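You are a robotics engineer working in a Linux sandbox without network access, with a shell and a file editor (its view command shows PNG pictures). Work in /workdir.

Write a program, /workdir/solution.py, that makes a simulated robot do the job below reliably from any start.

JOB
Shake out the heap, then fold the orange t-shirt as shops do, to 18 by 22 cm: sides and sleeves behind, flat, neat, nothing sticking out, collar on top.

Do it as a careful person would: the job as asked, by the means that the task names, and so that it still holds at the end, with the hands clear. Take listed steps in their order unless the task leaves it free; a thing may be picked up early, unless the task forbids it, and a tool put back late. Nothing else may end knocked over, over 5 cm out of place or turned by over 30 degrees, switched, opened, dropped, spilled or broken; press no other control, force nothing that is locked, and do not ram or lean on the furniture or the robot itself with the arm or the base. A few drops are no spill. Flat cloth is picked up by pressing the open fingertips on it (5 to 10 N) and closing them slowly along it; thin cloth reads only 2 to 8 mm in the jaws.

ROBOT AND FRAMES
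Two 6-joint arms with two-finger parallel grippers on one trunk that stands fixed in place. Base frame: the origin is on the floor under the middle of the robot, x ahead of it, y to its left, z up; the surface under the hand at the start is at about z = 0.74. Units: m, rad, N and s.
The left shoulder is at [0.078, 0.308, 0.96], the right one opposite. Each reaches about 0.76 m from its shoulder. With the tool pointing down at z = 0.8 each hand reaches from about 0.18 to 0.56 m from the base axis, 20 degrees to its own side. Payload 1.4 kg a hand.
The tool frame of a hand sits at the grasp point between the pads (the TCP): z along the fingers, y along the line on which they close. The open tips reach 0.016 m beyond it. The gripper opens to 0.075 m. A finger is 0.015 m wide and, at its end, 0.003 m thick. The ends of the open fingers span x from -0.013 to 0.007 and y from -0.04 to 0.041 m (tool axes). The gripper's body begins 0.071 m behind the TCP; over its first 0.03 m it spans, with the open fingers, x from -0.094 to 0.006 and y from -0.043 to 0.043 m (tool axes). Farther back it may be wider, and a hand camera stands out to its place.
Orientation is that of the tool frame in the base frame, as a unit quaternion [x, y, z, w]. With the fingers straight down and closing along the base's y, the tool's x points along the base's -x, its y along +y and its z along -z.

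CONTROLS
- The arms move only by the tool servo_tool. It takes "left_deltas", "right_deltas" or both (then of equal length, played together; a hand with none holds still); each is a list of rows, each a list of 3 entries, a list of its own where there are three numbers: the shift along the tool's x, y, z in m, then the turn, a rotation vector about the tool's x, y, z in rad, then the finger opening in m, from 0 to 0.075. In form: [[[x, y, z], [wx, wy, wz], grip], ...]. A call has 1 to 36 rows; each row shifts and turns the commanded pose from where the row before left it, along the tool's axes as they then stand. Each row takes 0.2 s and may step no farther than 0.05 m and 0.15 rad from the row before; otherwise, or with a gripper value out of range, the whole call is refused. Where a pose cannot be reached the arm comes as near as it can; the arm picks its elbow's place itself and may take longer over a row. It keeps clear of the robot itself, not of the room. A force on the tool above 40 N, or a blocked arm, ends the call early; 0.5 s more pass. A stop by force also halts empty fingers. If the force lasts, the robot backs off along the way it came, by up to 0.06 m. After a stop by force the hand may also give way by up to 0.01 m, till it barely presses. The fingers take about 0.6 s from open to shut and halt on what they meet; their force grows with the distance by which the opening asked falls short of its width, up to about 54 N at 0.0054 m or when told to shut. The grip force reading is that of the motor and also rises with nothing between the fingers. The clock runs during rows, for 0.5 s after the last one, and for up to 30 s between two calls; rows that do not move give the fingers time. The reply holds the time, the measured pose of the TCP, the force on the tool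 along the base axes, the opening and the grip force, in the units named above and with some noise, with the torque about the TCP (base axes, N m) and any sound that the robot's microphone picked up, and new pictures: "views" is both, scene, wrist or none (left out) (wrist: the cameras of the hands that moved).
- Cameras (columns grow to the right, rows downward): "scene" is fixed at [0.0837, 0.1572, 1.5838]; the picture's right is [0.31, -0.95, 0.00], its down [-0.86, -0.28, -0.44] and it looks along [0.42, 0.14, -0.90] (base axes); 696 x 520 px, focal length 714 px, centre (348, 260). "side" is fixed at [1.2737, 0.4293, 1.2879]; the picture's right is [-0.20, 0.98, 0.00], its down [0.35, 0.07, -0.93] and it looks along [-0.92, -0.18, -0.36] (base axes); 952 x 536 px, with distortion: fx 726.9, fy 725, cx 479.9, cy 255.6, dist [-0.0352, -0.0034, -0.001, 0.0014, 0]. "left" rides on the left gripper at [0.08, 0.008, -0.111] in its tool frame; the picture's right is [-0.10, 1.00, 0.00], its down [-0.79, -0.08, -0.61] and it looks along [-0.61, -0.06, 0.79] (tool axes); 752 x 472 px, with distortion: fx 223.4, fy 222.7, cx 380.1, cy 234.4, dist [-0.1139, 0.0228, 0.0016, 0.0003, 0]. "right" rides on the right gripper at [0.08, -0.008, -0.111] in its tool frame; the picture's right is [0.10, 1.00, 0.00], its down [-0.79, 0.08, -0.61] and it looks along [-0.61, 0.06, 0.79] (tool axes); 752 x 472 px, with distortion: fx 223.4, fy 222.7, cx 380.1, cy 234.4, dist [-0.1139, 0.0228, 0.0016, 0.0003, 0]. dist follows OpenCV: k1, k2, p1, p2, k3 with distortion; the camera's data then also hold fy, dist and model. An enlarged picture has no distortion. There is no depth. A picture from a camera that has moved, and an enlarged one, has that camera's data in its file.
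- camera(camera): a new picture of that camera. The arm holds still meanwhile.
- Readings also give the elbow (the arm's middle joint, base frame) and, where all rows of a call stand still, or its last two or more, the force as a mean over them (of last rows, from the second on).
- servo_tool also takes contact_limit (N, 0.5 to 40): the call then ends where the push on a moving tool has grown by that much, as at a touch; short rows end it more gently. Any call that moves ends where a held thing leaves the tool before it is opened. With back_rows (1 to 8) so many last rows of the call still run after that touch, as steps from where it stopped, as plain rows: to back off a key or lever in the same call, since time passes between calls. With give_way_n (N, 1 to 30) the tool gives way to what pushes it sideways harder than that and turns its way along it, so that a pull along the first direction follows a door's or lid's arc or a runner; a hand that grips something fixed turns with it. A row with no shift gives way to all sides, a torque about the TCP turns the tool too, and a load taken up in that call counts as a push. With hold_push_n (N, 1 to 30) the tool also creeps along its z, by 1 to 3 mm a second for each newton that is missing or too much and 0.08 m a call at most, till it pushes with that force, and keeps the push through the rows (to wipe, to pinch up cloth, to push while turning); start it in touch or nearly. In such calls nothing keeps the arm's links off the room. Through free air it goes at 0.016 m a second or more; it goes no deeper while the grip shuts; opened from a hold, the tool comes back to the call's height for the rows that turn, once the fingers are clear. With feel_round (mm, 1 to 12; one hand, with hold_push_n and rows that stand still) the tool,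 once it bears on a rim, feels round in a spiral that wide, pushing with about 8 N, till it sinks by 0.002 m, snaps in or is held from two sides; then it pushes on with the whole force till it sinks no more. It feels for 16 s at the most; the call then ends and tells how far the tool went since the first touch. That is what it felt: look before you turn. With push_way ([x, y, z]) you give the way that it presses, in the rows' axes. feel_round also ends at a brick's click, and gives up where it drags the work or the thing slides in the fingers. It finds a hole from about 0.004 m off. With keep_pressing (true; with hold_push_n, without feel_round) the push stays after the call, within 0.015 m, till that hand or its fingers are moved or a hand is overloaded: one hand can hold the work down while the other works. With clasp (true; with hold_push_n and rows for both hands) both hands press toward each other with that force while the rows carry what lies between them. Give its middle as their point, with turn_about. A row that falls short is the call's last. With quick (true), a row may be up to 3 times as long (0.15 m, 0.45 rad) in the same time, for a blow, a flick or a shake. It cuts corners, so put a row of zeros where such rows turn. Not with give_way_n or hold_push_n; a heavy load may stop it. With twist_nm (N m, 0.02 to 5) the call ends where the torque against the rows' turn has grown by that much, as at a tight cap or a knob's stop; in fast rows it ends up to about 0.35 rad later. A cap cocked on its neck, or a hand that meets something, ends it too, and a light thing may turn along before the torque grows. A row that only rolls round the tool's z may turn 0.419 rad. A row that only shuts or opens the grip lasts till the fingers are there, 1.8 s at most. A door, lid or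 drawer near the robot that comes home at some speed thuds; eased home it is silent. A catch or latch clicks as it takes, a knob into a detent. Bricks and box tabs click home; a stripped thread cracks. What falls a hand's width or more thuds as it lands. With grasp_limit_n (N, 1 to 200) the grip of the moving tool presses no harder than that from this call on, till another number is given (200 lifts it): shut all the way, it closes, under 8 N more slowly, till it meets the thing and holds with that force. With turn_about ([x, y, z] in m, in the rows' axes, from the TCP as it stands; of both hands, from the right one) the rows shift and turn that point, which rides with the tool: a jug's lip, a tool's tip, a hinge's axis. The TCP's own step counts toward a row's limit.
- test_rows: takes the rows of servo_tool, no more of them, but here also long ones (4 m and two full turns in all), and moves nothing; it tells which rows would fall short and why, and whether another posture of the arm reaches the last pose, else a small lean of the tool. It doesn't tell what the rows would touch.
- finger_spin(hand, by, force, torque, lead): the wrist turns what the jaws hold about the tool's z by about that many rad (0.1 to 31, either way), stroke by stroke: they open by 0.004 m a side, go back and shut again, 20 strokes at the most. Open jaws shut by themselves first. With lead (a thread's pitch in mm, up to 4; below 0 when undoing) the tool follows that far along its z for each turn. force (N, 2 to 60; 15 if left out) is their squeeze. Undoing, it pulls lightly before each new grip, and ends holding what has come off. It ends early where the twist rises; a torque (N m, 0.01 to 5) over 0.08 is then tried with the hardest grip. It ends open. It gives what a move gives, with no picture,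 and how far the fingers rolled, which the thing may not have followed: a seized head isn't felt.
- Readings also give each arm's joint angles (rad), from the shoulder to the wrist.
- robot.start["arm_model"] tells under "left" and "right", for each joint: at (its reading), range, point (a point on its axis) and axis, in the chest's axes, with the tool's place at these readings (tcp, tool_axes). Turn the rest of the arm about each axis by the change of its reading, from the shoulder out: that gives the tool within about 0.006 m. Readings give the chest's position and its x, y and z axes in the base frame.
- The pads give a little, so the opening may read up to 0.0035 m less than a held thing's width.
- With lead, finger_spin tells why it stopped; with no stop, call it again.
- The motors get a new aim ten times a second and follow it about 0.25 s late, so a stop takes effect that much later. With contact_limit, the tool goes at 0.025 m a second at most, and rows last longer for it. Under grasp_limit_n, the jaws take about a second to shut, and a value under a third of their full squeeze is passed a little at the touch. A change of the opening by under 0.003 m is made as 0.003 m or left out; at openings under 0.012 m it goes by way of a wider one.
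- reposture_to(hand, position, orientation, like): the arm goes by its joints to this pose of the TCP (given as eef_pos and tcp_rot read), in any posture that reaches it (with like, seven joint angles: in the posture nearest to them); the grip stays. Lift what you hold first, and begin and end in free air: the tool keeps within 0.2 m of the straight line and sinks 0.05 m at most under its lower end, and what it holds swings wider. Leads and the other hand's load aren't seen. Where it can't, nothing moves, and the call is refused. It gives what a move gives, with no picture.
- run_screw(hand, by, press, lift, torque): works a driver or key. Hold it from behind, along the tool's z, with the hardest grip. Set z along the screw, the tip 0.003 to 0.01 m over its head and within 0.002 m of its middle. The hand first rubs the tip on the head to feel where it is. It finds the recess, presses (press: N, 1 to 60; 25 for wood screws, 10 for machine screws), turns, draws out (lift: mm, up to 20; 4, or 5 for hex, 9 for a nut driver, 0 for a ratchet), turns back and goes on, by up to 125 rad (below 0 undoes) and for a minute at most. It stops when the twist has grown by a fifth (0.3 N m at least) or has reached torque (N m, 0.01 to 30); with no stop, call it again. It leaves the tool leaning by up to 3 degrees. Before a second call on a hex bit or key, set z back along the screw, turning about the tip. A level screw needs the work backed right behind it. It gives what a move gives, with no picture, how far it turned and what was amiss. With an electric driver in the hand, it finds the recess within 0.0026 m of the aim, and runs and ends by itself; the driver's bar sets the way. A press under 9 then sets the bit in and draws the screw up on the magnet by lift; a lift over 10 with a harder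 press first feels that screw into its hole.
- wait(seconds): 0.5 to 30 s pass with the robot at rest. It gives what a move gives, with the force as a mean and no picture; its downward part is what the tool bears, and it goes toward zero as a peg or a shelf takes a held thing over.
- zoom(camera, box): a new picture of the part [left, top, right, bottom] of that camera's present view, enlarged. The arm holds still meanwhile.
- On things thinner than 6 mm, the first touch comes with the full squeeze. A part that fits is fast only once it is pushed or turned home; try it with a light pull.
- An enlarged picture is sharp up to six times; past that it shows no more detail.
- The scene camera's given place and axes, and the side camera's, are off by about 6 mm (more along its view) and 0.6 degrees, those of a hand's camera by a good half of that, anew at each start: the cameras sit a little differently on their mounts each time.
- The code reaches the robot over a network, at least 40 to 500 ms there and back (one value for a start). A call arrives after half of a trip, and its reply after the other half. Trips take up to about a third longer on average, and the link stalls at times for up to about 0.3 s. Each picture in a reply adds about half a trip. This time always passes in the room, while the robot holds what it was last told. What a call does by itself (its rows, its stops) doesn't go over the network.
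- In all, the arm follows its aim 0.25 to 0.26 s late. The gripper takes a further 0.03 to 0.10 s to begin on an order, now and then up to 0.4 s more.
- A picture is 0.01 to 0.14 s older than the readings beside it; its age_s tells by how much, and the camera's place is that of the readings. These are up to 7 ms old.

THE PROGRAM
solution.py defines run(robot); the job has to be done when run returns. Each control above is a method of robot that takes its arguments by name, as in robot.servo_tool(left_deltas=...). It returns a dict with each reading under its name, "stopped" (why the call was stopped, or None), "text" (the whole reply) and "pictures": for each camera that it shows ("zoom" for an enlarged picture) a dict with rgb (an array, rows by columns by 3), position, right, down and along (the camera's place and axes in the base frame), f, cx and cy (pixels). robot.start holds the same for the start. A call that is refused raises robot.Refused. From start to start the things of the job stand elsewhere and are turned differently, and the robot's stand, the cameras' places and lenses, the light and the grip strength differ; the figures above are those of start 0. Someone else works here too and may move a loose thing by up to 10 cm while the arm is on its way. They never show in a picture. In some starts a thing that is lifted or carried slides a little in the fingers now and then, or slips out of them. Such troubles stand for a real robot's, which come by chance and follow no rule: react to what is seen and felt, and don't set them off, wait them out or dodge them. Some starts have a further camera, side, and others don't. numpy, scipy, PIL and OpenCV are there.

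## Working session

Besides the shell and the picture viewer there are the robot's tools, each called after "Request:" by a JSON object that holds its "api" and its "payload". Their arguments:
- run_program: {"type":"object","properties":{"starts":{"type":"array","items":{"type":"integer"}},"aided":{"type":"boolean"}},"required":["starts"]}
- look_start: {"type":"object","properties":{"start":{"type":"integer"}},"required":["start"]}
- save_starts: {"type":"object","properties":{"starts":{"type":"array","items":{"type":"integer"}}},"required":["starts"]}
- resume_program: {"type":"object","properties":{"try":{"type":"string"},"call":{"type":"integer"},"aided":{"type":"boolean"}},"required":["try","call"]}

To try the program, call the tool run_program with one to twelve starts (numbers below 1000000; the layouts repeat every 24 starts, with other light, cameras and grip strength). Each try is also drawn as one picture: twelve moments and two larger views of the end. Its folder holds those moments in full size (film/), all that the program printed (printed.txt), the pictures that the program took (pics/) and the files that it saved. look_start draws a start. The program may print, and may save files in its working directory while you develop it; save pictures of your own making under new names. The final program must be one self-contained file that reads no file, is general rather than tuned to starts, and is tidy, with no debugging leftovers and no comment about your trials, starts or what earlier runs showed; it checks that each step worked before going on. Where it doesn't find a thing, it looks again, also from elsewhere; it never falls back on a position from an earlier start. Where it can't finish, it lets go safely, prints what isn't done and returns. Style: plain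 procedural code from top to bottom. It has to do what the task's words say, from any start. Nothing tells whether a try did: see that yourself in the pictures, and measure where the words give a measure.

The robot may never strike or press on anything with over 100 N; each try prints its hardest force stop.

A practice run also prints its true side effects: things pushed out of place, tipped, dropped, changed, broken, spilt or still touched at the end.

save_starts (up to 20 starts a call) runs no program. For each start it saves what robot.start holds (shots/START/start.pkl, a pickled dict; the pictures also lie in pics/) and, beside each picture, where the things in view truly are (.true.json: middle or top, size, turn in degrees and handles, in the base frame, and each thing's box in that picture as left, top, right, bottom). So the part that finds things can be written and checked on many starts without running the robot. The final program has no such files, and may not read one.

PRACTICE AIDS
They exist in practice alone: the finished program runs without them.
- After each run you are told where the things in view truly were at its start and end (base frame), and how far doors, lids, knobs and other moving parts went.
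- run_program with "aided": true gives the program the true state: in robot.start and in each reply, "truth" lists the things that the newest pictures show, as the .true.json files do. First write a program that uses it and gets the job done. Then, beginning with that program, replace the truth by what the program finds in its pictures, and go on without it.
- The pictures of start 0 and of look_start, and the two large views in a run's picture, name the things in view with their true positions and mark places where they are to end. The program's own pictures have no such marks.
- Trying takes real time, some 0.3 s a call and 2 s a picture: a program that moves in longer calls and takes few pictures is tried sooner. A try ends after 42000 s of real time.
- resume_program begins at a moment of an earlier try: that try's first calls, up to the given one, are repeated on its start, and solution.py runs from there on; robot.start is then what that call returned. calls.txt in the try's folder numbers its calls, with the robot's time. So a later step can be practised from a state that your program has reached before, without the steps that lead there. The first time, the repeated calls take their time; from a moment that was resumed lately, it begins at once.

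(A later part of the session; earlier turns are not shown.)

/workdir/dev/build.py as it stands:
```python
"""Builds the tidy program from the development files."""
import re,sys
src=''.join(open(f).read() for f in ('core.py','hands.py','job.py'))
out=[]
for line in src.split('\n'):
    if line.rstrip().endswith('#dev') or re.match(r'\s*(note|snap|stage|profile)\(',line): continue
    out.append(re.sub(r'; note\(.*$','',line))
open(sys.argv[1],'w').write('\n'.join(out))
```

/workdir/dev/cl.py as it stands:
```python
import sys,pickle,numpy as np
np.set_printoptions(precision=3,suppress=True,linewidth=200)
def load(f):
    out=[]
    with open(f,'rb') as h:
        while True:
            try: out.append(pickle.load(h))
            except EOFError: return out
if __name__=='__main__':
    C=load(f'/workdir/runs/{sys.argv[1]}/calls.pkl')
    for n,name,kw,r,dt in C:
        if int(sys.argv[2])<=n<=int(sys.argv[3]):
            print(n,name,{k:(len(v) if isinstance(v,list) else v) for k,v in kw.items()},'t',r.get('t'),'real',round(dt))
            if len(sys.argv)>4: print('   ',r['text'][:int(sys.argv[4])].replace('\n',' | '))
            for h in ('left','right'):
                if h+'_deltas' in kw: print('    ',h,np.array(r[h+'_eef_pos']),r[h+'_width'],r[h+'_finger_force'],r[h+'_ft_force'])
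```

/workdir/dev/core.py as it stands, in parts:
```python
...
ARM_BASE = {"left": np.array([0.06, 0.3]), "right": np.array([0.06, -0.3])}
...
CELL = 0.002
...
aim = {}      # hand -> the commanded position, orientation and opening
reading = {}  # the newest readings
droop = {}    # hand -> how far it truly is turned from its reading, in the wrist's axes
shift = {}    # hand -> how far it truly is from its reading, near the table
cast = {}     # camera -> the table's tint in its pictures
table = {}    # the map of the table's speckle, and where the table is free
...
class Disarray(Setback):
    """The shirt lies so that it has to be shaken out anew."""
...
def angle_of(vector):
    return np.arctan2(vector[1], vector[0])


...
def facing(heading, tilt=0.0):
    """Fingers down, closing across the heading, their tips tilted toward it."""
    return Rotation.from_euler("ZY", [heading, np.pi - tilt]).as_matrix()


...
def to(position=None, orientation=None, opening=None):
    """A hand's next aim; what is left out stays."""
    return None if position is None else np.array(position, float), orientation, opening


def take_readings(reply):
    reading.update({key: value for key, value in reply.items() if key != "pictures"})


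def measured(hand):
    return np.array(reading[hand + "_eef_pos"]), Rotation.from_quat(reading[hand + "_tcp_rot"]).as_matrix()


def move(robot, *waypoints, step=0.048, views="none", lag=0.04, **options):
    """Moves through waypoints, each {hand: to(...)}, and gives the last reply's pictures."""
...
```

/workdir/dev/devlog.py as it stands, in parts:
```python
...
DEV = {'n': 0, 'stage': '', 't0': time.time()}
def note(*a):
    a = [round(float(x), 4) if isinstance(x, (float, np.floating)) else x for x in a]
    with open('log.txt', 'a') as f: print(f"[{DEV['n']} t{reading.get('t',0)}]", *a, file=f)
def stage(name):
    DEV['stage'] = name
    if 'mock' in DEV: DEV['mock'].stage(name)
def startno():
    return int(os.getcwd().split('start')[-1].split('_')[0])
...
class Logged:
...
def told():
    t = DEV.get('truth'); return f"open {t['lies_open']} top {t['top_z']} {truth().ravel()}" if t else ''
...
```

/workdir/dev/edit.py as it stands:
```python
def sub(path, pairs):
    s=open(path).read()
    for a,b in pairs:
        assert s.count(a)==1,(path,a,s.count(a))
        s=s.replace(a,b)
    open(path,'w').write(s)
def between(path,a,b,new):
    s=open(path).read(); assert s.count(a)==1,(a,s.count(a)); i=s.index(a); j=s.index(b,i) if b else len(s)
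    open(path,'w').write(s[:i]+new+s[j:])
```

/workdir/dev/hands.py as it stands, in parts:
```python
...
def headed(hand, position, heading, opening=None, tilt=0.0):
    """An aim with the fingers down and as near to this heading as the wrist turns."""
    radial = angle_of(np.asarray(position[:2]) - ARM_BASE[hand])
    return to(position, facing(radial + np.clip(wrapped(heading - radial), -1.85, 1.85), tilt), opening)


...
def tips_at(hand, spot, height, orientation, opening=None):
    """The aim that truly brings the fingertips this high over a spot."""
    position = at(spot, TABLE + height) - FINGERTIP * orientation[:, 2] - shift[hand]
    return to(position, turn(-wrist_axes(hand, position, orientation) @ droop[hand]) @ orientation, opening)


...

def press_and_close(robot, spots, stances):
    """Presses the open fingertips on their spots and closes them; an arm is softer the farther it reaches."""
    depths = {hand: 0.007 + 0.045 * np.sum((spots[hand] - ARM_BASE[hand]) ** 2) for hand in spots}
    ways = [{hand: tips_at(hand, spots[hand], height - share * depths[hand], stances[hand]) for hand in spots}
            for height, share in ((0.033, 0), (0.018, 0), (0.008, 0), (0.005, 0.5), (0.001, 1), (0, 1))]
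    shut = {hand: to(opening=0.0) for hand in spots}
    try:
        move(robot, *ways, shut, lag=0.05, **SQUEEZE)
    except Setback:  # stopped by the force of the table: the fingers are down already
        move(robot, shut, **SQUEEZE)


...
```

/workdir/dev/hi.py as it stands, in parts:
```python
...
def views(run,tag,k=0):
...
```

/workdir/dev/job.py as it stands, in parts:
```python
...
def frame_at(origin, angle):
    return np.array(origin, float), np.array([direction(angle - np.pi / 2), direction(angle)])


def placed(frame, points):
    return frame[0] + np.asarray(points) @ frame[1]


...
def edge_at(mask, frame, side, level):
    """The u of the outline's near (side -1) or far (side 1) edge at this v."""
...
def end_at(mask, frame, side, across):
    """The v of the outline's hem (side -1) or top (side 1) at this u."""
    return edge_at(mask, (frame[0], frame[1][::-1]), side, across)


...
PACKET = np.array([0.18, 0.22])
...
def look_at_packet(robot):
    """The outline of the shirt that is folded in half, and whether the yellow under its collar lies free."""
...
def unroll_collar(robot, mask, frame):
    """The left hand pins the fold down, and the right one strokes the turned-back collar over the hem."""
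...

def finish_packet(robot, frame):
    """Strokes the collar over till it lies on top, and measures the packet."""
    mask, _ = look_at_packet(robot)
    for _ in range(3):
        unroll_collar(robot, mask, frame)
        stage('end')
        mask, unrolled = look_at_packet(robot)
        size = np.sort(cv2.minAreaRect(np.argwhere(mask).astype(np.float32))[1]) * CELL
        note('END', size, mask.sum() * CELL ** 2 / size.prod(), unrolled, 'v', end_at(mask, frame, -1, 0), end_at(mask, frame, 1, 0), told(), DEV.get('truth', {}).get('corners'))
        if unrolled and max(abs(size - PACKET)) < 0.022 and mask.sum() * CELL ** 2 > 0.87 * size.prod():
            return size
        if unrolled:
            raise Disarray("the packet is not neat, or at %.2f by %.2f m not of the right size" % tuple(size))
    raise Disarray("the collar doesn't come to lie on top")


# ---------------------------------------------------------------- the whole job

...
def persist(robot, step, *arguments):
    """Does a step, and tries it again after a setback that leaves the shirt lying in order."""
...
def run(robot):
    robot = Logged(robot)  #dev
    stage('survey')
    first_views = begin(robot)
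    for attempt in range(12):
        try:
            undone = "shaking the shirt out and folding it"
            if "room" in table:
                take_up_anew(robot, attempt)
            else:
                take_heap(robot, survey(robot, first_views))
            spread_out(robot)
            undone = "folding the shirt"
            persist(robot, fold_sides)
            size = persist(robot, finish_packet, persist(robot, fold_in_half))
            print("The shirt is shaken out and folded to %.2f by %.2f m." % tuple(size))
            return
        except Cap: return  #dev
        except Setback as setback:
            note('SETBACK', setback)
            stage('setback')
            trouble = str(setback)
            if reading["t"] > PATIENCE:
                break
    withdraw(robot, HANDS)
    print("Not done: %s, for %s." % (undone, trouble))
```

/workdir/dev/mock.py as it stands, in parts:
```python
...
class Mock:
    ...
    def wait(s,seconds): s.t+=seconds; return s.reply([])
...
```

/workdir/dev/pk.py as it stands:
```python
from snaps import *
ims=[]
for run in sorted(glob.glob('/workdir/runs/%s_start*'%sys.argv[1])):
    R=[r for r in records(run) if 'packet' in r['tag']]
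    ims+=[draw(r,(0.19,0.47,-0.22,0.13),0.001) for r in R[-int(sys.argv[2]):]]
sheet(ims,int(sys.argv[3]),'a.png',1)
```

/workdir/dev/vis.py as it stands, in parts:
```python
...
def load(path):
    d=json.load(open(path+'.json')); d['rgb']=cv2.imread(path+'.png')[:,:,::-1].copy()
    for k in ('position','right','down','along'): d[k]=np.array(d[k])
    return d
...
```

View /workdir/view/a.png

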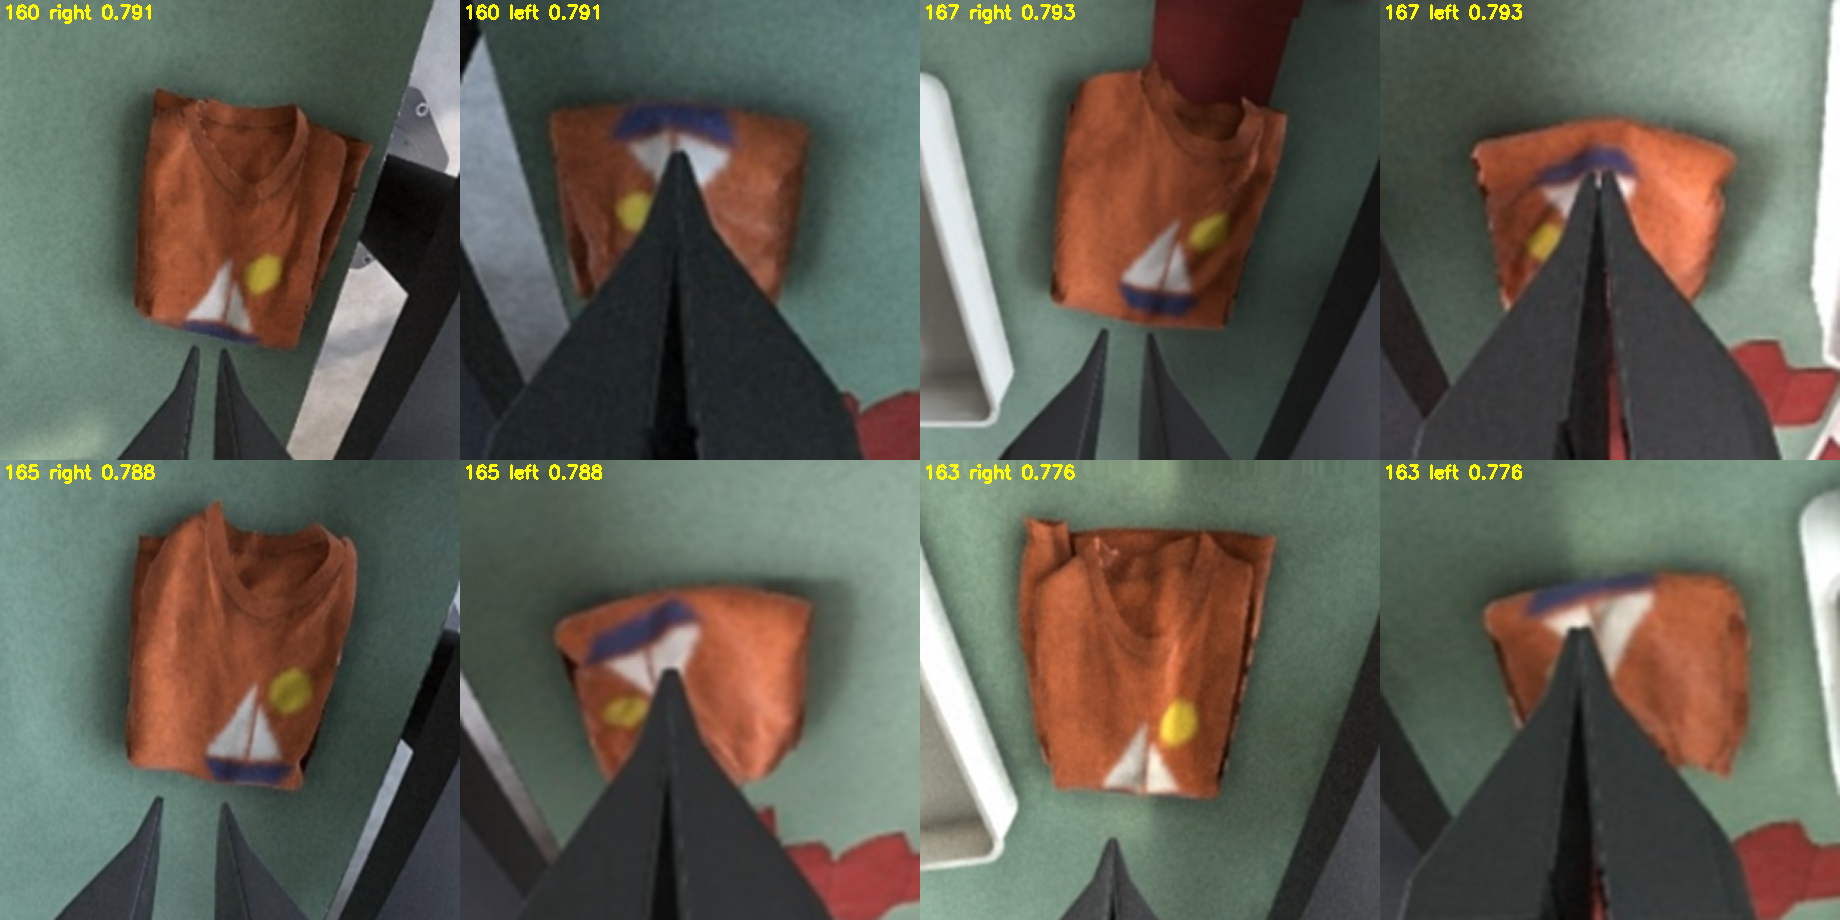

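```bash
cd /workdir/dev; cp ../solution.py sol034.py; python build.py final034.py; tail -3 ../runs/034_start160/calls.txt; tail -2 ../runs/034_start167/calls.txt
cat > exphead2.py <<'E'


def restore(robot, src):
    R = []
    with open(src + '/views.pkl', 'rb') as f:
        try:
            while True: R.append(pickle.load(f))
        except EOFError: pass
    table.update(pickle.load(open(src + '/table.pkl', 'rb')))
    r = R[-1]
    droop.update(r['state'][0]); cast.update(r['state'][1]); shift.update(r['state'][2]); aim.update(r['aim'])
    take_readings(robot.start)
E
cat > exp17.py <<'E'


def run(robot):
    robot = Logged(robot)
    restore(robot, '/workdir/runs/034_start%d' % startno())
    stage('end')
    mask, _ = look_at_packet(robot)
    frame = frame_at((0.32, -0.135), np.pi / 2)
    fold = end_at(mask, frame, 1, 0)
    move(robot, {"left": headed("left", (0.33, 0.35, 1.0), -1.57)})
    stance = facing(np.pi / 2, 0.2)
    for side in (1, -1):
        for back in (0.025, 0.07, 0.12, 0.17):
            spot = placed(frame, (edge_at(mask, frame, side, fold - back) - side * 0.035, fold - back))
            move(robot, *({"right": tips_at("right", spot, h, stance, 0.035)} for h in (0.07, 0.03, 0.01, -0.004, -0.004)), step=0.03)
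            down = told()[:20], reading['right_ft_force'][2], measured('right')[0][2]
            move(robot, *({"right": tips_at("right", spot, h, stance, 0.035)} for h in (0.03, 0.07, 0.07)), step=0.03)
            note('PAT', side, back, down, told()[:20])
    mask, _ = look_at_packet(robot)
    robot.wait(seconds=2)
    note('END', np.sort(cv2.minAreaRect(np.argwhere(mask).astype(np.float32))[1]) * CELL, told())
E
cat core.py hands.py job.py devlog.py exphead2.py exp17.py > ../solution.py
```

```text
88 202.4 s servo_tool
89 203.4 s servo_tool
90 205.9 s servo_tool
87 203.9 s servo_tool
88 206.5 s servo_tool
```

Request:
{"api": "resume_program", "payload": {"try": "034_start160", "call": 90, "aided": true}}

```text
start 160: the program ran to its end; ended at 245 s after 20 calls; force stops 0; side effects: none; picture: runs/035_start160/film.png
truly, at the start (base frame, m): orange t-shirt middle [0.473, 0.269, 0.772], its own corners (two of the hem, then the upper outer ends) [[0.394, 0.265, 0.741], [0.466, 0.274, 0.741], [0.522, 0.171, 0.741], [0.418, 0.346, 0.741]], the middle of its top edge [0.557, 0.247, 0.745], 21% lying open; red mailer left inner wall middle [0.39, -0.258, 0.741], turned to 0.0 degrees (shut 90.0, open 0.0); red mailer left wall top middle [0.39, -0.293, 0.741], turned to 0.0 degrees (shut 90.0, open 0.0); red mailer left front ear middle [0.305, -0.341, 0.741], turned to -0.0 degrees (shut 90.0, open 0.0); red mailer left outer wall middle [0.39, -0.329, 0.741], turned to -0.0 degrees (shut 90.0, open 0.0)
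truly, at the end (base frame, m): orange t-shirt middle [0.32, -0.012, 0.751], its own corners (two of the hem, then the upper outer ends) [[0.343, -0.117, 0.751], [0.271, -0.109, 0.746], [0.366, -0.029, 0.756], [0.254, -0.03, 0.751]], the middle of its top edge [0.333, -0.121, 0.747], 26% lying open; red mailer left inner wall middle [0.39, -0.258, 0.741], turned to 0.0 degrees (shut 90.0, open 0.0); red mailer left wall top middle [0.39, -0.293, 0.741], turned to 0.0 degrees (shut 90.0, open 0.0); red mailer left outer wall middle [0.39, -0.329, 0.741], turned to -0.0 degrees (shut 90.0, open 0.0); red mailer left front ear middle [0.305, -0.341, 0.741], turned to -0.0 degrees (shut 90.0, open 0.0); red mailer left back ear middle [0.475, -0.341, 0.741], turned to 0.0 degrees (shut 90.0, open 0.0)
truly, parts that move: red mailer left inner wall turns from 90 (shut) to 0 (open) degrees: 0 at the start, 0 to 0 on the way, 0 at the end; red mailer left wall top turns from 90 (shut) to 0 (open) degrees: 0 at the start, 0 to 0 on the way, 0 at the end; red mailer left front ear turns from 90 (shut) to 0 (open) degrees: -0 at the start, -0 to -0 on the way, -0 at the end; red mailer left outer wall turns from 90 (shut) to 0 (open) degrees: -0 at the start, -0 to -0 on the way, -0 at the end; red mailer left back ear turns from 90 (shut) to 0 (open) degrees: 0 at the start, 0 to 0 on the way, 0 at the end; red mailer front wall turns from 90 (shut) to 0 (open) degrees: 0 at the start, 0 to 0 on the way, 0 at the end; red mailer left lid wing turns from 90 (shut) to 0 (open) degrees: 0 at the start, 0 to 0 on the way, 0 at the end; red mailer back wall turns from 90 (shut) to 0 (open) degrees: -0 at the start, -0 to -0 on the way, -0 at the end
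```

```bash
cd /workdir/dev; cut -c1-170 ../runs/035_start160/log.txt; cp final034.py ../solution.py; python pk.py 035 2 2
```

```text
[1 t207.2] end look [61, 95] area 0.0341 open 0.26 top 0.791 [ 0.343 -0.116  0.752  0.271 -0.109  0.746  0.367 -0.028  0.756  0.256 -0.03   0.751  0.334 -0.122  0.748]
[1 t207.2]   print [('right', 333, 0), ('left', 258, 80)]
[4 t213.8] PAT 1 0.025 ('open 0.26 top 0.791 ', 3.8, np.float64(0.7693)) open 0.26 top 0.791 
[6 t217.4] PAT 1 0.07 ('open 0.26 top 0.792 ', 4.2, np.float64(0.7707)) open 0.26 top 0.79 [
[8 t221.0] PAT 1 0.12 ('open 0.26 top 0.797 ', 3.9, np.float64(0.7697)) open 0.26 top 0.788 
[10 t224.6] PAT 1 0.17 ('open 0.26 top 0.781 ', 5.3, np.float64(0.7679)) open 0.26 top 0.786 
[12 t229.0] PAT -1 0.025 ('open 0.26 top 0.786 ', 5.2, np.float64(0.7684)) open 0.26 top 0.786 
[14 t232.6] PAT -1 0.07 ('open 0.26 top 0.786 ', 6.0, np.float64(0.7686)) open 0.26 top 0.786 
[16 t236.2] PAT -1 0.12 ('open 0.26 top 0.786 ', 7.0, np.float64(0.7676)) open 0.26 top 0.786 
[18 t239.8] PAT -1 0.17 ('open 0.26 top 0.786 ', 6.8, np.float64(0.7656)) open 0.26 top 0.786 
[19 t241.2] end look [82, 108] area 0.0345 open 0.26 top 0.786 [ 0.343 -0.117  0.751  0.271 -0.109  0.746  0.366 -0.029  0.756  0.254 -0.03   0.751  0.333 -0.121  0.747]
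[19 t241.2]   print [('right', 343, 0), ('left', 226, 105)]
[20 t241.2] END [0.182 0.218] open 0.26 top 0.786 [ 0.343 -0.117  0.751  0.271 -0.109  0.746  0.366 -0.029  0.756  0.254 -0.03   0.751  0.333 -0.121  0.747]
```

View /workdir/view/a.png

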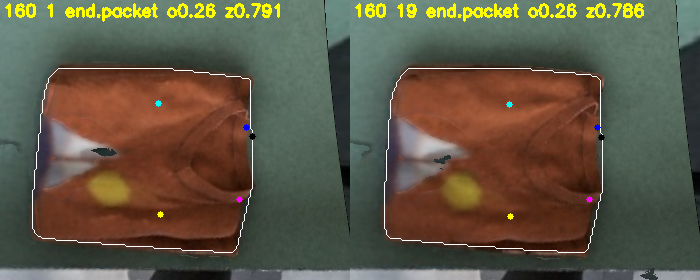

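```bash
cd /workdir/dev; cat > exp18.py <<'E'


def run(robot):
    robot = Logged(robot)
    restore(robot, '/workdir/runs/034_start%d' % startno())
    stage('end')
    mask, _ = look_at_packet(robot)
    frame = frame_at((0.32, -0.135), np.pi / 2)
    fold = end_at(mask, frame, 1, 0)
    move(robot, {"left": headed("left", (0.33, 0.35, 1.0), -1.57)})
    stance = facing(np.pi / 2, 0.2)
    for side, inset, back in [(1, 0.03, 0.175), (1, 0.03, 0.15), (1, 0.03, 0.125), (1, 0.03, 0.10), (1, 0.03, 0.075), (1, 0.03, 0.05), (1, 0.03, 0.025), (1, 0.05, 0.16), (1, 0.05, 0.135), (1, 0.02, 0.16), (1, 0.02, 0.135)]:
            spot = placed(frame, (edge_at(mask, frame, side, fold - back) - side * inset, fold - back))
            move(robot, *({"right": tips_at("right", spot, h, stance, 0.025)} for h in (0.06, 0.03, 0.005, -0.018, -0.018)), step=0.03, lag=0.05)
            down = told()[:20], reading['right_ft_force'][2], measured('right')[0][2]
            move(robot, *({"right": tips_at("right", spot, h, stance, 0.025)} for h in (0.02, 0.06, 0.06)), step=0.04)
            note('PAT', side, inset, back, down, told()[:20], DEV['truth']['centre'])
    mask, _ = look_at_packet(robot)
    robot.wait(seconds=5)
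    note('END', np.sort(cv2.minAreaRect(np.argwhere(mask).astype(np.float32))[1]) * CELL, told())
E
cat core.py hands.py job.py devlog.py exphead2.py exp18.py > ../solution.py; python - <<'E'
from cl import load
print(load('/workdir/runs/035_start160/calls.pkl')[-1][3]['truth'])
E
```

```text
[{'name': 'orange t-shirt', 'centre': [0.32, -0.012, 0.751], 'corners': [[0.405, 0.068, 0.746], [0.234, 0.088, 0.749], [0.219, -0.112, 0.75], [0.396, -0.127, 0.748]], 'top_z': 0.786, 'own_corners': [[0.343, -0.117, 0.751], [0.271, -0.109, 0.746], [0.366, -0.029, 0.756], [0.254, -0.03, 0.751]], 'lies_open': 0.26, 'neck': [0.333, -0.121, 0.747]}]
```

Request:
{"api": "resume_program", "payload": {"try": "034_start160", "call": 90, "aided": true}}

```text
start 160: the program ran to its end; ended at 250 s after 26 calls; force stops 0; side effects: none; picture: runs/036_start160/film.png
truly, at the start (base frame, m): orange t-shirt middle [0.473, 0.269, 0.772], its own corners (two of the hem, then the upper outer ends) [[0.394, 0.265, 0.741], [0.466, 0.274, 0.741], [0.522, 0.171, 0.741], [0.418, 0.346, 0.741]], the middle of its top edge [0.557, 0.247, 0.745], 21% lying open; red mailer left inner wall middle [0.39, -0.258, 0.741], turned to 0.0 degrees (shut 90.0, open 0.0); red mailer left wall top middle [0.39, -0.293, 0.741], turned to 0.0 degrees (shut 90.0, open 0.0); red mailer left front ear middle [0.305, -0.341, 0.741], turned to -0.0 degrees (shut 90.0, open 0.0); red mailer left outer wall middle [0.39, -0.329, 0.741], turned to -0.0 degrees (shut 90.0, open 0.0)
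truly, at the end (base frame, m): orange t-shirt middle [0.32, -0.013, 0.752], its own corners (two of the hem, then the upper outer ends) [[0.343, -0.119, 0.749], [0.27, -0.109, 0.746], [0.366, -0.03, 0.756], [0.255, -0.03, 0.751]], the middle of its top edge [0.332, -0.123, 0.746], 26% lying open; red mailer left inner wall middle [0.39, -0.258, 0.741], turned to 0.0 degrees (shut 90.0, open 0.0); red mailer left wall top middle [0.39, -0.293, 0.741], turned to 0.0 degrees (shut 90.0, open 0.0); red mailer left outer wall middle [0.39, -0.329, 0.741], turned to -0.0 degrees (shut 90.0, open 0.0); red mailer left front ear middle [0.305, -0.341, 0.741], turned to -0.0 degrees (shut 90.0, open 0.0); red mailer left back ear middle [0.475, -0.341, 0.741], turned to 0.0 degrees (shut 90.0, open 0.0)
truly, parts that move: red mailer left inner wall turns from 90 (shut) to 0 (open) degrees: 0 at the start, 0 to 0 on the way, 0 at the end; red mailer left wall top turns from 90 (shut) to 0 (open) degrees: 0 at the start, 0 to 0 on the way, 0 at the end; red mailer left front ear turns from 90 (shut) to 0 (open) degrees: -0 at the start, -0 to -0 on the way, -0 at the end; red mailer left outer wall turns from 90 (shut) to 0 (open) degrees: -0 at the start, -0 to -0 on the way, -0 at the end; red mailer left back ear turns from 90 (shut) to 0 (open) degrees: 0 at the start, 0 to 0 on the way, 0 at the end; red mailer left lid wing turns from 90 (shut) to 0 (open) degrees: 0 at the start, 0 to 0 on the way, 0 at the end; red mailer front wall turns from 90 (shut) to 0 (open) degrees: 0 at the start, 0 to 0 on the way, 0 at the end; red mailer back wall turns from 90 (shut) to 0 (open) degrees: -0 at the start, -0 to -0 on the way, -0 at the end
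```

```bash
cd /workdir/dev; cp final034.py ../solution.py; cut -c1-150 ../runs/036_start160/log.txt
```

```text
[1 t207.2] end look [64, 97] area 0.0342 open 0.26 top 0.791 [ 0.343 -0.116  0.752  0.271 -0.109  0.746  0.367 -0.028  0.756  0.256 -0.03   0.751  0.3
[1 t207.2]   print [('right', 328, 0), ('left', 257, 79)]
[4 t213.3] PAT 1 0.03 0.175 ('open 0.26 top 0.785 ', 12.9, np.float64(0.7651)) open 0.26 top 0.785  [0.32, -0.012, 0.752]
[6 t216.1] PAT 1 0.03 0.15 ('open 0.26 top 0.788 ', 12.0, np.float64(0.7653)) open 0.26 top 0.785  [0.32, -0.012, 0.752]
[8 t218.9] PAT 1 0.03 0.125 ('open 0.26 top 0.789 ', 11.6, np.float64(0.7666)) open 0.26 top 0.785  [0.32, -0.012, 0.752]
[10 t221.7] PAT 1 0.03 0.1 ('open 0.26 top 0.787 ', 11.9, np.float64(0.7676)) open 0.26 top 0.784  [0.32, -0.012, 0.752]
[12 t224.5] PAT 1 0.03 0.075 ('open 0.26 top 0.785 ', 11.1, np.float64(0.7681)) open 0.26 top 0.783  [0.32, -0.012, 0.752]
[14 t227.3] PAT 1 0.03 0.05 ('open 0.26 top 0.784 ', 9.9, np.float64(0.7685)) open 0.26 top 0.783  [0.32, -0.012, 0.752]
[16 t230.1] PAT 1 0.03 0.025 ('open 0.26 top 0.783 ', 9.2, np.float64(0.7691)) open 0.26 top 0.783  [0.32, -0.012, 0.752]
[18 t233.7] PAT 1 0.05 0.16 ('open 0.26 top 0.785 ', 12.2, np.float64(0.7646)) open 0.26 top 0.784  [0.32, -0.012, 0.752]
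[20 t236.5] PAT 1 0.05 0.135 ('open 0.26 top 0.786 ', 12.8, np.float64(0.7657)) open 0.26 top 0.783  [0.32, -0.012, 0.752]
[22 t239.5] PAT 1 0.02 0.16 ('open 0.26 top 0.786 ', 12.9, np.float64(0.7653)) open 0.26 top 0.784  [0.32, -0.012, 0.752]
[24 t242.3] PAT 1 0.02 0.135 ('open 0.26 top 0.789 ', 11.2, np.float64(0.7662)) open 0.26 top 0.782  [0.32, -0.013, 0.752]
[25 t243.7] end look [87, 103] area 0.0343 open 0.26 top 0.782 [ 0.343 -0.119  0.749  0.27  -0.109  0.746  0.366 -0.03   0.756  0.255 -0.03   0.751  0
[25 t243.7]   print [('right', 346, 0), ('left', 201, 127)]
[26 t243.7] END [0.182 0.221] open 0.26 top 0.782 [ 0.343 -0.119  0.749  0.27  -0.109  0.746  0.366 -0.03   0.756  0.255 -0.03   0.751  0.332 -0.123  
```

```bash
cd /workdir/dev; for f in core hands job; do cp $f.py ${f}34.py; done
cat > e35.py <<'E'
from edit import *
sub('hands.py',[
('''def press_and_close(robot, spots, stances):
    """Presses the open fingertips on their spots and closes them; an arm is softer the farther it reaches."""
    depths = {hand: 0.007 + 0.045 * np.sum((spots[hand] - ARM_BASE[hand]) ** 2) for hand in spots}
''','''def press_depth(hand, spot):
    """How far under the table to aim for a light press; an arm is softer the farther it reaches."""
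    return 0.007 + 0.045 * np.sum((spot - ARM_BASE[hand]) ** 2)


def press_and_close(robot, spots, stances):
    """Presses the open fingertips on their spots and closes them."""
    depths = {hand: press_depth(hand, spots[hand]) for hand in spots}
''')])
s=open('job.py').read()
a=s.index('def finish_packet'); b=s.index('# ---------------------------------------------------------------- the whole job')
s=s[:a]+'''def bring_collar_on_top(robot, frame):
    """Strokes the collar over till the chest lies free."""
    mask, _ = look_at_packet(robot)
    for _ in range(3):
        unroll_collar(robot, mask, frame)
        stage('end')
        mask, unrolled = look_at_packet(robot)
        if unrolled:
            return
    raise Disarray("the collar doesn't come to lie on top")


def pat_flat(robot, frame):
    """The right hand pats both sides of the packet down, from the collar to the fold."""
    mask, _ = look_at_packet(robot)
    note('  before pats', told())
    fold, stance = end_at(mask, frame, 1, 0), facing(angle_of(frame[1][1]), 0.2)
    ways = [{"left": to(aim["left"][0] + (0, 0.11, 0))}]
    for side, level in product((-1, 1), fold - np.linspace(0.175, 0.03, 5)):
        spot = placed(frame, (edge_at(mask, frame, side, level) - 0.03 * side, level))
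        low = -press_depth("right", spot)
        ways += [{"right": tips_at("right", spot, height, stance, 0.025)}
                 for height in (0.075, 0.035, 0.005, low, low, 0.025, 0.07)]
    move(robot, *ways, lag=0.06)


def measure_packet(robot):
    """The packet's width and length, if it is a neat rectangle of the right size with its chest up."""
    mask, unrolled = look_at_packet(robot)
    size = np.sort(cv2.minAreaRect(np.argwhere(mask).astype(np.float32))[1]) * CELL
    note('END', size, mask.sum() * CELL ** 2 / size.prod(), unrolled, told(), DEV.get('truth', {}).get('corners'))
    if not unrolled or max(abs(size - PACKET)) > 0.021 or mask.sum() * CELL ** 2 < 0.87 * size.prod():
        raise Disarray("the packet is not neat, or at %.2f by %.2f m not of the right size" % tuple(size))
    return size


'''+s[b:]
open('job.py','w').write(s)
sub('job.py',[('''            size = persist(robot, finish_packet, persist(robot, fold_in_half))
            print("The shirt is shaken out and folded to %.2f by %.2f m." % tuple(size))
''','''            frame = persist(robot, fold_in_half)
            persist(robot, bring_collar_on_top, frame)
            persist(robot, pat_flat, frame)
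            print("The shirt is shaken out and folded to %.3f by %.3f m." % tuple(persist(robot, measure_packet)))
''')])
E
python e35.py
cat core.py hands.py job.py devlog.py > ../solution.py; (python mock.py 1 & FAR=1 SKEW=0.08 BASIN=0.44,0.25,0.8 python mock.py 2 & wait) 2>&1 | tail
cat > exp19.py <<'E'


def run(robot):
    robot = Logged(robot)
    restore(robot, '/workdir/runs/034_start%d' % startno())
    stage('end')
    frame = frame_at((0.318, -0.13), np.radians(88))
    pat_flat(robot, frame)
    print(measure_packet(robot))
E
cat core.py hands.py job.py devlog.py exphead2.py exp19.py > ../solution.py
```

```text
The shirt is shaken out and folded to 0.172 by 0.212 m.
1 time 201.7
The shirt is shaken out and folded to 0.172 by 0.212 m.
2 time 222.39999999999998
```

Request:
{"api": "resume_program", "payload": {"try": "034_start160", "call": 90, "aided": true}}

```text
start 160: the program ran to its end; ended at 227 s after 5 calls; force stops 0; side effects: none; picture: runs/037_start160/film.png
truly, at the start (base frame, m): orange t-shirt middle [0.473, 0.269, 0.772], its own corners (two of the hem, then the upper outer ends) [[0.394, 0.265, 0.741], [0.466, 0.274, 0.741], [0.522, 0.171, 0.741], [0.418, 0.346, 0.741]], the middle of its top edge [0.557, 0.247, 0.745], 21% lying open; red mailer left inner wall middle [0.39, -0.258, 0.741], turned to 0.0 degrees (shut 90.0, open 0.0); red mailer left wall top middle [0.39, -0.293, 0.741], turned to 0.0 degrees (shut 90.0, open 0.0); red mailer left front ear middle [0.305, -0.341, 0.741], turned to -0.0 degrees (shut 90.0, open 0.0); red mailer left outer wall middle [0.39, -0.329, 0.741], turned to -0.0 degrees (shut 90.0, open 0.0)
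truly, at the end (base frame, m): orange t-shirt middle [0.32, -0.012, 0.752], its own corners (two of the hem, then the upper outer ends) [[0.344, -0.118, 0.748], [0.271, -0.109, 0.746], [0.367, -0.028, 0.756], [0.255, -0.03, 0.751]], the middle of its top edge [0.334, -0.121, 0.746], 26% lying open; red mailer left inner wall middle [0.39, -0.258, 0.741], turned to 0.0 degrees (shut 90.0, open 0.0); red mailer left wall top middle [0.39, -0.293, 0.741], turned to 0.0 degrees (shut 90.0, open 0.0); red mailer left outer wall middle [0.39, -0.329, 0.741], turned to -0.0 degrees (shut 90.0, open 0.0); red mailer left front ear middle [0.305, -0.341, 0.741], turned to -0.0 degrees (shut 90.0, open 0.0); red mailer left back ear middle [0.475, -0.341, 0.741], turned to 0.0 degrees (shut 90.0, open 0.0)
truly, parts that move: red mailer left inner wall turns from 90 (shut) to 0 (open) degrees: 0 at the start, 0 to 0 on the way, 0 at the end; red mailer left wall top turns from 90 (shut) to 0 (open) degrees: 0 at the start, 0 to 0 on the way, 0 at the end; red mailer left front ear turns from 90 (shut) to 0 (open) degrees: -0 at the start, -0 to -0 on the way, -0 at the end; red mailer left outer wall turns from 90 (shut) to 0 (open) degrees: -0 at the start, -0 to -0 on the way, -0 at the end; red mailer left back ear turns from 90 (shut) to 0 (open) degrees: 0 at the start, 0 to 0 on the way, 0 at the end; red mailer left lid wing turns from 90 (shut) to 0 (open) degrees: 0 at the start, 0 to 0 on the way, 0 at the end
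[0.183 0.22 ]
```

```bash
cd /workdir/dev; cut -c1-150 ../runs/037_start160/log.txt; python build.py final.py; cp final.py ../solution.py; awk 'length>120' final.py; python - <<'E'
import ast,builtins,re
src=open('/workdir/dev/final.py').read(); T=ast.parse(src)
defs={n.name for n in T.body if isinstance(n,(ast.FunctionDef,ast.ClassDef))}|{t.id for n in T.body if isinstance(n,ast.Assign) for x in n.targets for t in ast.walk(x) if isinstance(t,ast.Name)}
loads={n.id for n in ast.walk(T) if isinstance(n,ast.Name) and isinstance(n.ctx,ast.Load)}
print('unused globals',defs-loads)
imports={(a.asname or a.name) for n in T.body if isinstance(n,(ast.Import,ast.ImportFrom)) for a in n.names}
print('unused imports',imports-loads)
for f in T.body:
    if isinstance(f,ast.FunctionDef):
        st={n.id for n in ast.walk(f) if isinstance(n,ast.Name) and isinstance(n.ctx,ast.Store)}|{a.arg for n in ast.walk(f) if isinstance(n,ast.arguments) for a in n.args+n.kwonlyargs+[x for x in (n.vararg,n.kwarg) if x]}|{n.name for n in ast.walk(f) if isinstance(n,(ast.FunctionDef,ast.ExceptHandler)) and n is not f and n.name}
        ld={n.id for n in ast.walk(f) if isinstance(n,ast.Name) and isinstance(n.ctx,ast.Load)}
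        if st-ld-{'_'}: print(f.name,'unused',st-ld-{'_'})
        if ld-st-defs-imports-set(dir(builtins)): print(f.name,'undefined',ld-st-defs-imports-set(dir(builtins)))
        if st&defs: print(f.name,'shadows',st&defs)
E
sed -n '/finding the shirt/,$p' final.py | sed -n '1,60p;255,300p;440,600p'
```

```text
[1 t207.2] end look [64, 97] area 0.0342 open 0.26 top 0.791 [ 0.343 -0.116  0.752  0.271 -0.109  0.746  0.367 -0.028  0.756  0.256 -0.03   0.751  0.3
[1 t207.2]   print [('right', 328, 0), ('left', 257, 79)]
[1 t207.2]   before pats open 0.26 top 0.791 [ 0.343 -0.116  0.752  0.271 -0.109  0.746  0.367 -0.028  0.756  0.256 -0.03   0.751  0.334 -0.122  0.748
[5 t227.1] end look [79, 103] area 0.0344 open 0.26 top 0.776 [ 0.344 -0.118  0.748  0.271 -0.109  0.746  0.367 -0.028  0.756  0.255 -0.03   0.751  0.
[5 t227.1]   print [('right', 359, 0), ('left', 249, 119)]
[5 t227.1] END [0.183 0.22 ] 0.9522 True open 0.26 top 0.776 [ 0.344 -0.118  0.748  0.271 -0.109  0.746  0.367 -0.028  0.756  0.255 -0.03   0.751  0.3
unused globals {'run', 'HEM_OUT'}
unused imports set()
tool_axes shadows {'span'}
reach_margin shadows {'stretch'}
project shadows {'local'}
turn_over unused {'held'}
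# ---------------------------------------------------------------- finding the shirt
# A frame is the middle of the hem and the shirt's axes: u across it, away from the robot, and v toward the collar.

HEM_CORNER, NECK_POINT, SLEEVE_TIP = np.array([0.157, 0]), np.array([0.053, 0.443]), np.array([0.245, 0.335])
FAR_SIDE = np.array([(0, 0), HEM_CORNER, (0.157, 0.262), (0.195, 0.255), SLEEVE_TIP, NECK_POINT, (0.01, 0.428)])
HEM_OUT, SHOULDER_OUT = np.array([0.71, -0.71]), np.array([0.49, 0.87])
NEAR = np.array([-1, 1])

OVERVIEW = {"left": headed("left", (0.3, 0.44, 1.15), 0.25, 0.0),
            "right": headed("right", (0.33, -0.08, 1.08), 2.0, 0.0)}
END_VIEW = {"left": headed("left", (0.32, 0.56, 1.04), -0.9, 0.0),
            "right": headed("right", (0.33, -0.03, 0.98), 1.57, 0.0)}
SIDE_VIEW = {"left": headed("left", (0.33, 0.45, 1.0), -1.0, 0.0),
             "right": headed("right", (0.3, -0.12, 0.98), 0.7, 0.0)}
MIDDLE_VIEW = {"left": headed("left", (0.33, 0.24, 1.0), -1.57, 0.0, tilt=0.2),
               "right": headed("right", (0.33, -0.03, 1.0), 1.57, 0.0)}
PARKED = {"left": headed("left", (0.28, 0.53, 1.0), -1.2), "right": headed("right", (0.28, -0.27, 1.0), 1.5)}


def frame_at(origin, angle):
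    return np.array(origin, float), np.array([direction(angle - np.pi / 2), direction(angle)])


def placed(frame, points):
    return frame[0] + np.asarray(points) @ frame[1]


def local(frame, points):
    return (points - frame[0]) @ frame[1].T


def begin(robot):
    """Takes in how the robot stands, and gives the hands' first views."""
    cast.clear()
    table.clear()
    take_readings(robot.start)
    for hand in HANDS:
        aim[hand], droop[hand], shift[hand] = measured(hand) + (0.075,), np.zeros(3), np.zeros(3)
    return [new_view(hand, robot.start["pictures"][hand]) for hand in HANDS]


def survey(robot, views):
    """Charts the table from these views and from further places, and gives the shirt's outline."""
    for poses, cameras in ((SIDE_VIEW, "wrist"), (OVERVIEW, "both")):
        views += [new_view(*shot) for shot in move(robot, poses, views=cameras).items()]
    chart_table(views)
    mask = shirt_mask(views)
    chart_room(views, mask)
    return mask if is_shirt(mask) else find_shirt(robot)[0]


def look(robot, *stands):
    """Brings hands to one stand after another from which they see well; gives the shirt's outline and the views."""
    ways, views = [{hand: drawn_back(hand, 0.88) for hand in stands[0]}], []
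    if span() < 0.24:  # the hands stand side by side, and have to pass each other before they turn
        ways.append({"left": to(ways[0]["left"][0] + (0.01, 0.15, 0.02))})
    for poses in stands:
        cameras = "both" if poses is stands[-1] and poses is not MIDDLE_VIEW else "wrist"
        views += views_of(move(robot, *ways, poses, poses, views=cameras, **BRISK))
        ways = []
    return frame


def lay(robot, frame, creases, width, heading):
    """Lays the hanging shirt down toward the robot, far sleeve first, and draws it smooth; the hands have it this far
    apart, each at its crease."""
    ways = []
    lines = np.linspace(SLEEVE_TIP[0] + 0.025, -creases["right"], 8)
    for line, ahead in [(lines[0] + 0.035, 0.03)] + [(line, 0.03) for line in lines] + [(lines[-1], 0)]:
        spots = {}
        for hand, edge, level in (("left", SLEEVE_TIP[0], 0.023 + width), ("right", HEM_CORNER[0], 0.023)):
            hanging = max(line + creases[hand], 0)
            spot = placed(frame, (min(hanging - creases[hand], edge) + ahead, level))
            spots[hand] = np.array([max(spot[0], 0.224), spot[1], TABLE + FINGERTIP + 0.008 + hanging])
        reach = spots["right"][:2] - ARM_BASE["right"]
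        spots["right"][:2] = ARM_BASE["right"] + unit(reach) * min(np.linalg.norm(reach), 0.71)
        spots["left"] = spots["right"] + unit(spots["left"] - spots["right"]) * width
        ways.append({"left": headed("left", spots["left"], heading), "right": headed("right", spots["right"], 1.15)})
    move(robot, *ways, step=0.045)
    check_hold(HANDS)
    brush_off(robot, {"left": frame[1][1], "right": -1.4 * frame[1][1]})


def shake_and_lay(robot, frame, creases, width, heading, slope=0.0):
    """Shakes the shirt, held by a shoulder and the hem at least this far apart, and lays it down in a frame."""
    y = frame[0][1] + 0.013
    width = shake_spread(robot, {"left": headed("left", (0.4, y + width, 1.17 + slope), heading),
                                 "right": headed("right", (0.4, y, 1.17), 1.15)})
    if not 0.32 < width < 0.47:
        raise Setback("the shirt doesn't hang by a shoulder and the hem")
    lay(robot, frame, creases, width, heading)


def spread_out(robot):
    """Shakes the shirt that both hands have by its sleeves, by its hem and by one side, and lays it open."""
    hold_by_hem(robot)
    hold_lengthwise(robot)
    shake_and_lay(robot, lay_place(0.31, (CREASE, 0)), {"left": 0.055, "right": HALF_WIDTH}, 0.33, -1.3, 0.12)


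# ---------------------------------------------------------------- folding

LANE = 0.333  # the x of the line along which both hands reach the strip's sides
FAR_CREASE = 0.072  # the far side is folded over the near one, and bulges out more
PACKET = np.array([0.18, 0.22])

    for angle in np.linspace(0.55, np.pi, 8):
        share = angle / np.pi
        ways.append({})
        for hand, side in zip(HANDS, (1, -1)):
            u, v = local(frame, held[hand][0])
            radius = v - length / 2
            spot = (u + 0.018 * side - 0.008 * share, length / 2 + radius * np.cos(angle) + 0.11 * share)
            height = 0.6 * radius * np.sin(angle) + 0.035 * share
            ways[-1][hand] = tips_at(hand, placed(frame, spot), height, held[hand][1])
    move(robot, *ways, step=0.035)
    check_hold(HANDS)
    let_go(robot, HANDS)
    return frame


def look_at_packet(robot):
    """The outline of the shirt that is folded in half, and whether the yellow under its collar lies free."""
    mask, views = look(robot, MIDDLE_VIEW)
    if not is_shirt(mask):
        raise Disarray("the shirt is not where it was folded")
    mask = hull_of(shirt_mask(views, 0.015))
    return mask, any(print_colours(view, mask)[0].sum() > 180 for view in views if view["camera"] == "right")


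def unroll_collar(robot, mask, frame):
    """The left hand pins the fold down, and the right one strokes the turned-back collar over the hem."""
    fold = end_at(mask, frame, 1, 0)
    middle = (edge_at(mask, frame, -1, fold - 0.04) + edge_at(mask, frame, 1, fold - 0.04)) / 2
    across, along = frame[1]
    pinning, stroking = turn(-0.7 * at(across, 0)) @ facing(angle_of(across)), facing(angle_of(along), 0.45)

    def both(pin, stroke):
        """Aims for the fingertips, each given by how far it is beyond the fold and how high."""
        return {"left": tips_at("left", placed(frame, (middle, fold + pin[0])), pin[1], pinning, 0.0),
                "right": tips_at("right", placed(frame, (middle, fold + stroke[0])), stroke[1], stroking, 0.07)}

    shift.update({hand: np.zeros(3) for hand in HANDS})
    ways = both((0.14, 0.16), (-0.08, 0.16)), both((0.08, 0.09), (-0.05, 0.09)), both((0, 0.065), (-0.04, 0.07))
    for view in views_of(move(robot, *ways, both((-0.005, 0.06), (-0.04, 0.07)), views="wrist")):
        hand = view["camera"]
        shift[hand] = view["error"][3:] + (measured(hand)[0] - aim[hand][0]) * (0.8, 0.5, 0.5)
    pin, unloaded = (-0.02, -0.007), reading["right_ft_force"][2]
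    move(robot, both((-0.02, 0.03), (-0.035, 0.07)), both((-0.02, 0), (-0.022, 0.065)),
         *(both(pin, stroke) for stroke in ((-0.022, 0.045), (-0.034, 0.025), (-0.049, 0.015))), step=0.03)
    height = 0.024 if reading["right_ft_force"][2] - unloaded > 3 else 0.016  # pressing would drag the whole packet
    move(robot, both(pin, (-0.06, height)), both(pin, (-0.105, height)), both(pin, (-0.24, 0.018)), step=0.023)
    move(robot, {hand: above(hand, 0.06) for hand in HANDS})


def bring_collar_on_top(robot, frame):
    """Strokes the collar over till the chest lies free."""
    mask, _ = look_at_packet(robot)
    for _ in range(3):
        unroll_collar(robot, mask, frame)
        mask, unrolled = look_at_packet(robot)
        if unrolled:
            return
    raise Disarray("the collar doesn't come to lie on top")


def pat_flat(robot, frame):
    """The right hand pats both sides of the packet down, from the collar to the fold."""
    mask, _ = look_at_packet(robot)
    fold, stance = end_at(mask, frame, 1, 0), facing(angle_of(frame[1][1]), 0.2)
    ways = [{"left": to(aim["left"][0] + (0, 0.11, 0))}]
    for side, level in product((-1, 1), fold - np.linspace(0.175, 0.03, 5)):
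        spot = placed(frame, (edge_at(mask, frame, side, level) - 0.03 * side, level))
        low = -press_depth("right", spot)
        ways += [{"right": tips_at("right", spot, height, stance, 0.025)}
                 for height in (0.075, 0.035, 0.005, low, low, 0.025, 0.07)]
    move(robot, *ways, lag=0.06)


def measure_packet(robot):
    """The packet's width and length, if it is a neat rectangle of the right size with its chest up."""
    mask, unrolled = look_at_packet(robot)
    size = np.sort(cv2.minAreaRect(np.argwhere(mask).astype(np.float32))[1]) * CELL
    if not unrolled or max(abs(size - PACKET)) > 0.021 or mask.sum() * CELL ** 2 < 0.87 * size.prod():
        raise Disarray("the packet is not neat, or at %.2f by %.2f m not of the right size" % tuple(size))
    return size


# ---------------------------------------------------------------- the whole job

PATIENCE = 750  # s, after which no new attempt is begun


def withdraw(robot, hands):
    """Lets go, and takes one hand after the other up and out of the way; a hand that is held up steps aside first."""
    for hand in hands:
        side = 1 if hand == "left" else -1
        for dodge in np.array([(0, 0, 0), (-0.06, 0.03, 0.02), (0, 0.08, 0.02), (0.06, 0.04, 0.05)]) * (1, side, 1):
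            try:
                move(robot, {hand: to(aim[hand][0] + dodge, None, 0.03)})
                move(robot, {hand: drawn_back(hand, 0.9)}, {hand: to(aim[hand][0] + (0, 0.1 * side, 0.17))},
                     {hand: PARKED[hand]})
                renew_aims([hand], 0.011)
                break
            except Setback:
                continue


def carriers():
    """The hands that hold the shirt up."""
    return [hand for hand in HANDS if holds_cloth(hand) and aim[hand][0][2] > 0.85]


def persist(robot, step, *arguments):
    """Does a step, and tries it again after a setback that leaves the shirt lying in order."""
    for tries_left in (2, 1, 0):
        try:
            return step(robot, *arguments)
        except Setback as setback:
            if isinstance(setback, Disarray) or carriers() or not tries_left:
                raise
            withdraw(robot, HANDS)


def take_up_anew(robot, attempt):
    """Gets the shirt into both hands again after a setback, if it can by the far sleeve, or else by another end."""
    holder = max(carriers(), key=lambda hand: aim[hand][0][2], default=None)
    withdraw(robot, [hand for hand in HANDS if hand != holder])
    if holder is None:
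        holder, way = "left", direction((1.6, 0.5, 0.5, 1.0, 2.2)[attempt % 5])
        pinch(robot, {holder: grip(*tip_of(find_shirt(robot)[0], way), -0.3)})
    take_trailing_end(robot, holder)


def run(robot):
    first_views = begin(robot)
    for attempt in range(12):
        try:
            undone = "shaking the shirt out and folding it"
            if "room" in table:
                take_up_anew(robot, attempt)
            else:
                take_heap(robot, survey(robot, first_views))
            spread_out(robot)
            undone = "folding the shirt"
            persist(robot, fold_sides)
            frame = persist(robot, fold_in_half)
            persist(robot, bring_collar_on_top, frame)
            persist(robot, pat_flat, frame)
            print("The shirt is shaken out and folded to %.3f by %.3f m." % tuple(persist(robot, measure_packet)))
            return
        except Setback as setback:
            trouble = str(setback)
            if reading["t"] > PATIENCE:
                break
    withdraw(robot, HANDS)
    print("Not done: %s, for %s." % (undone, trouble))
```

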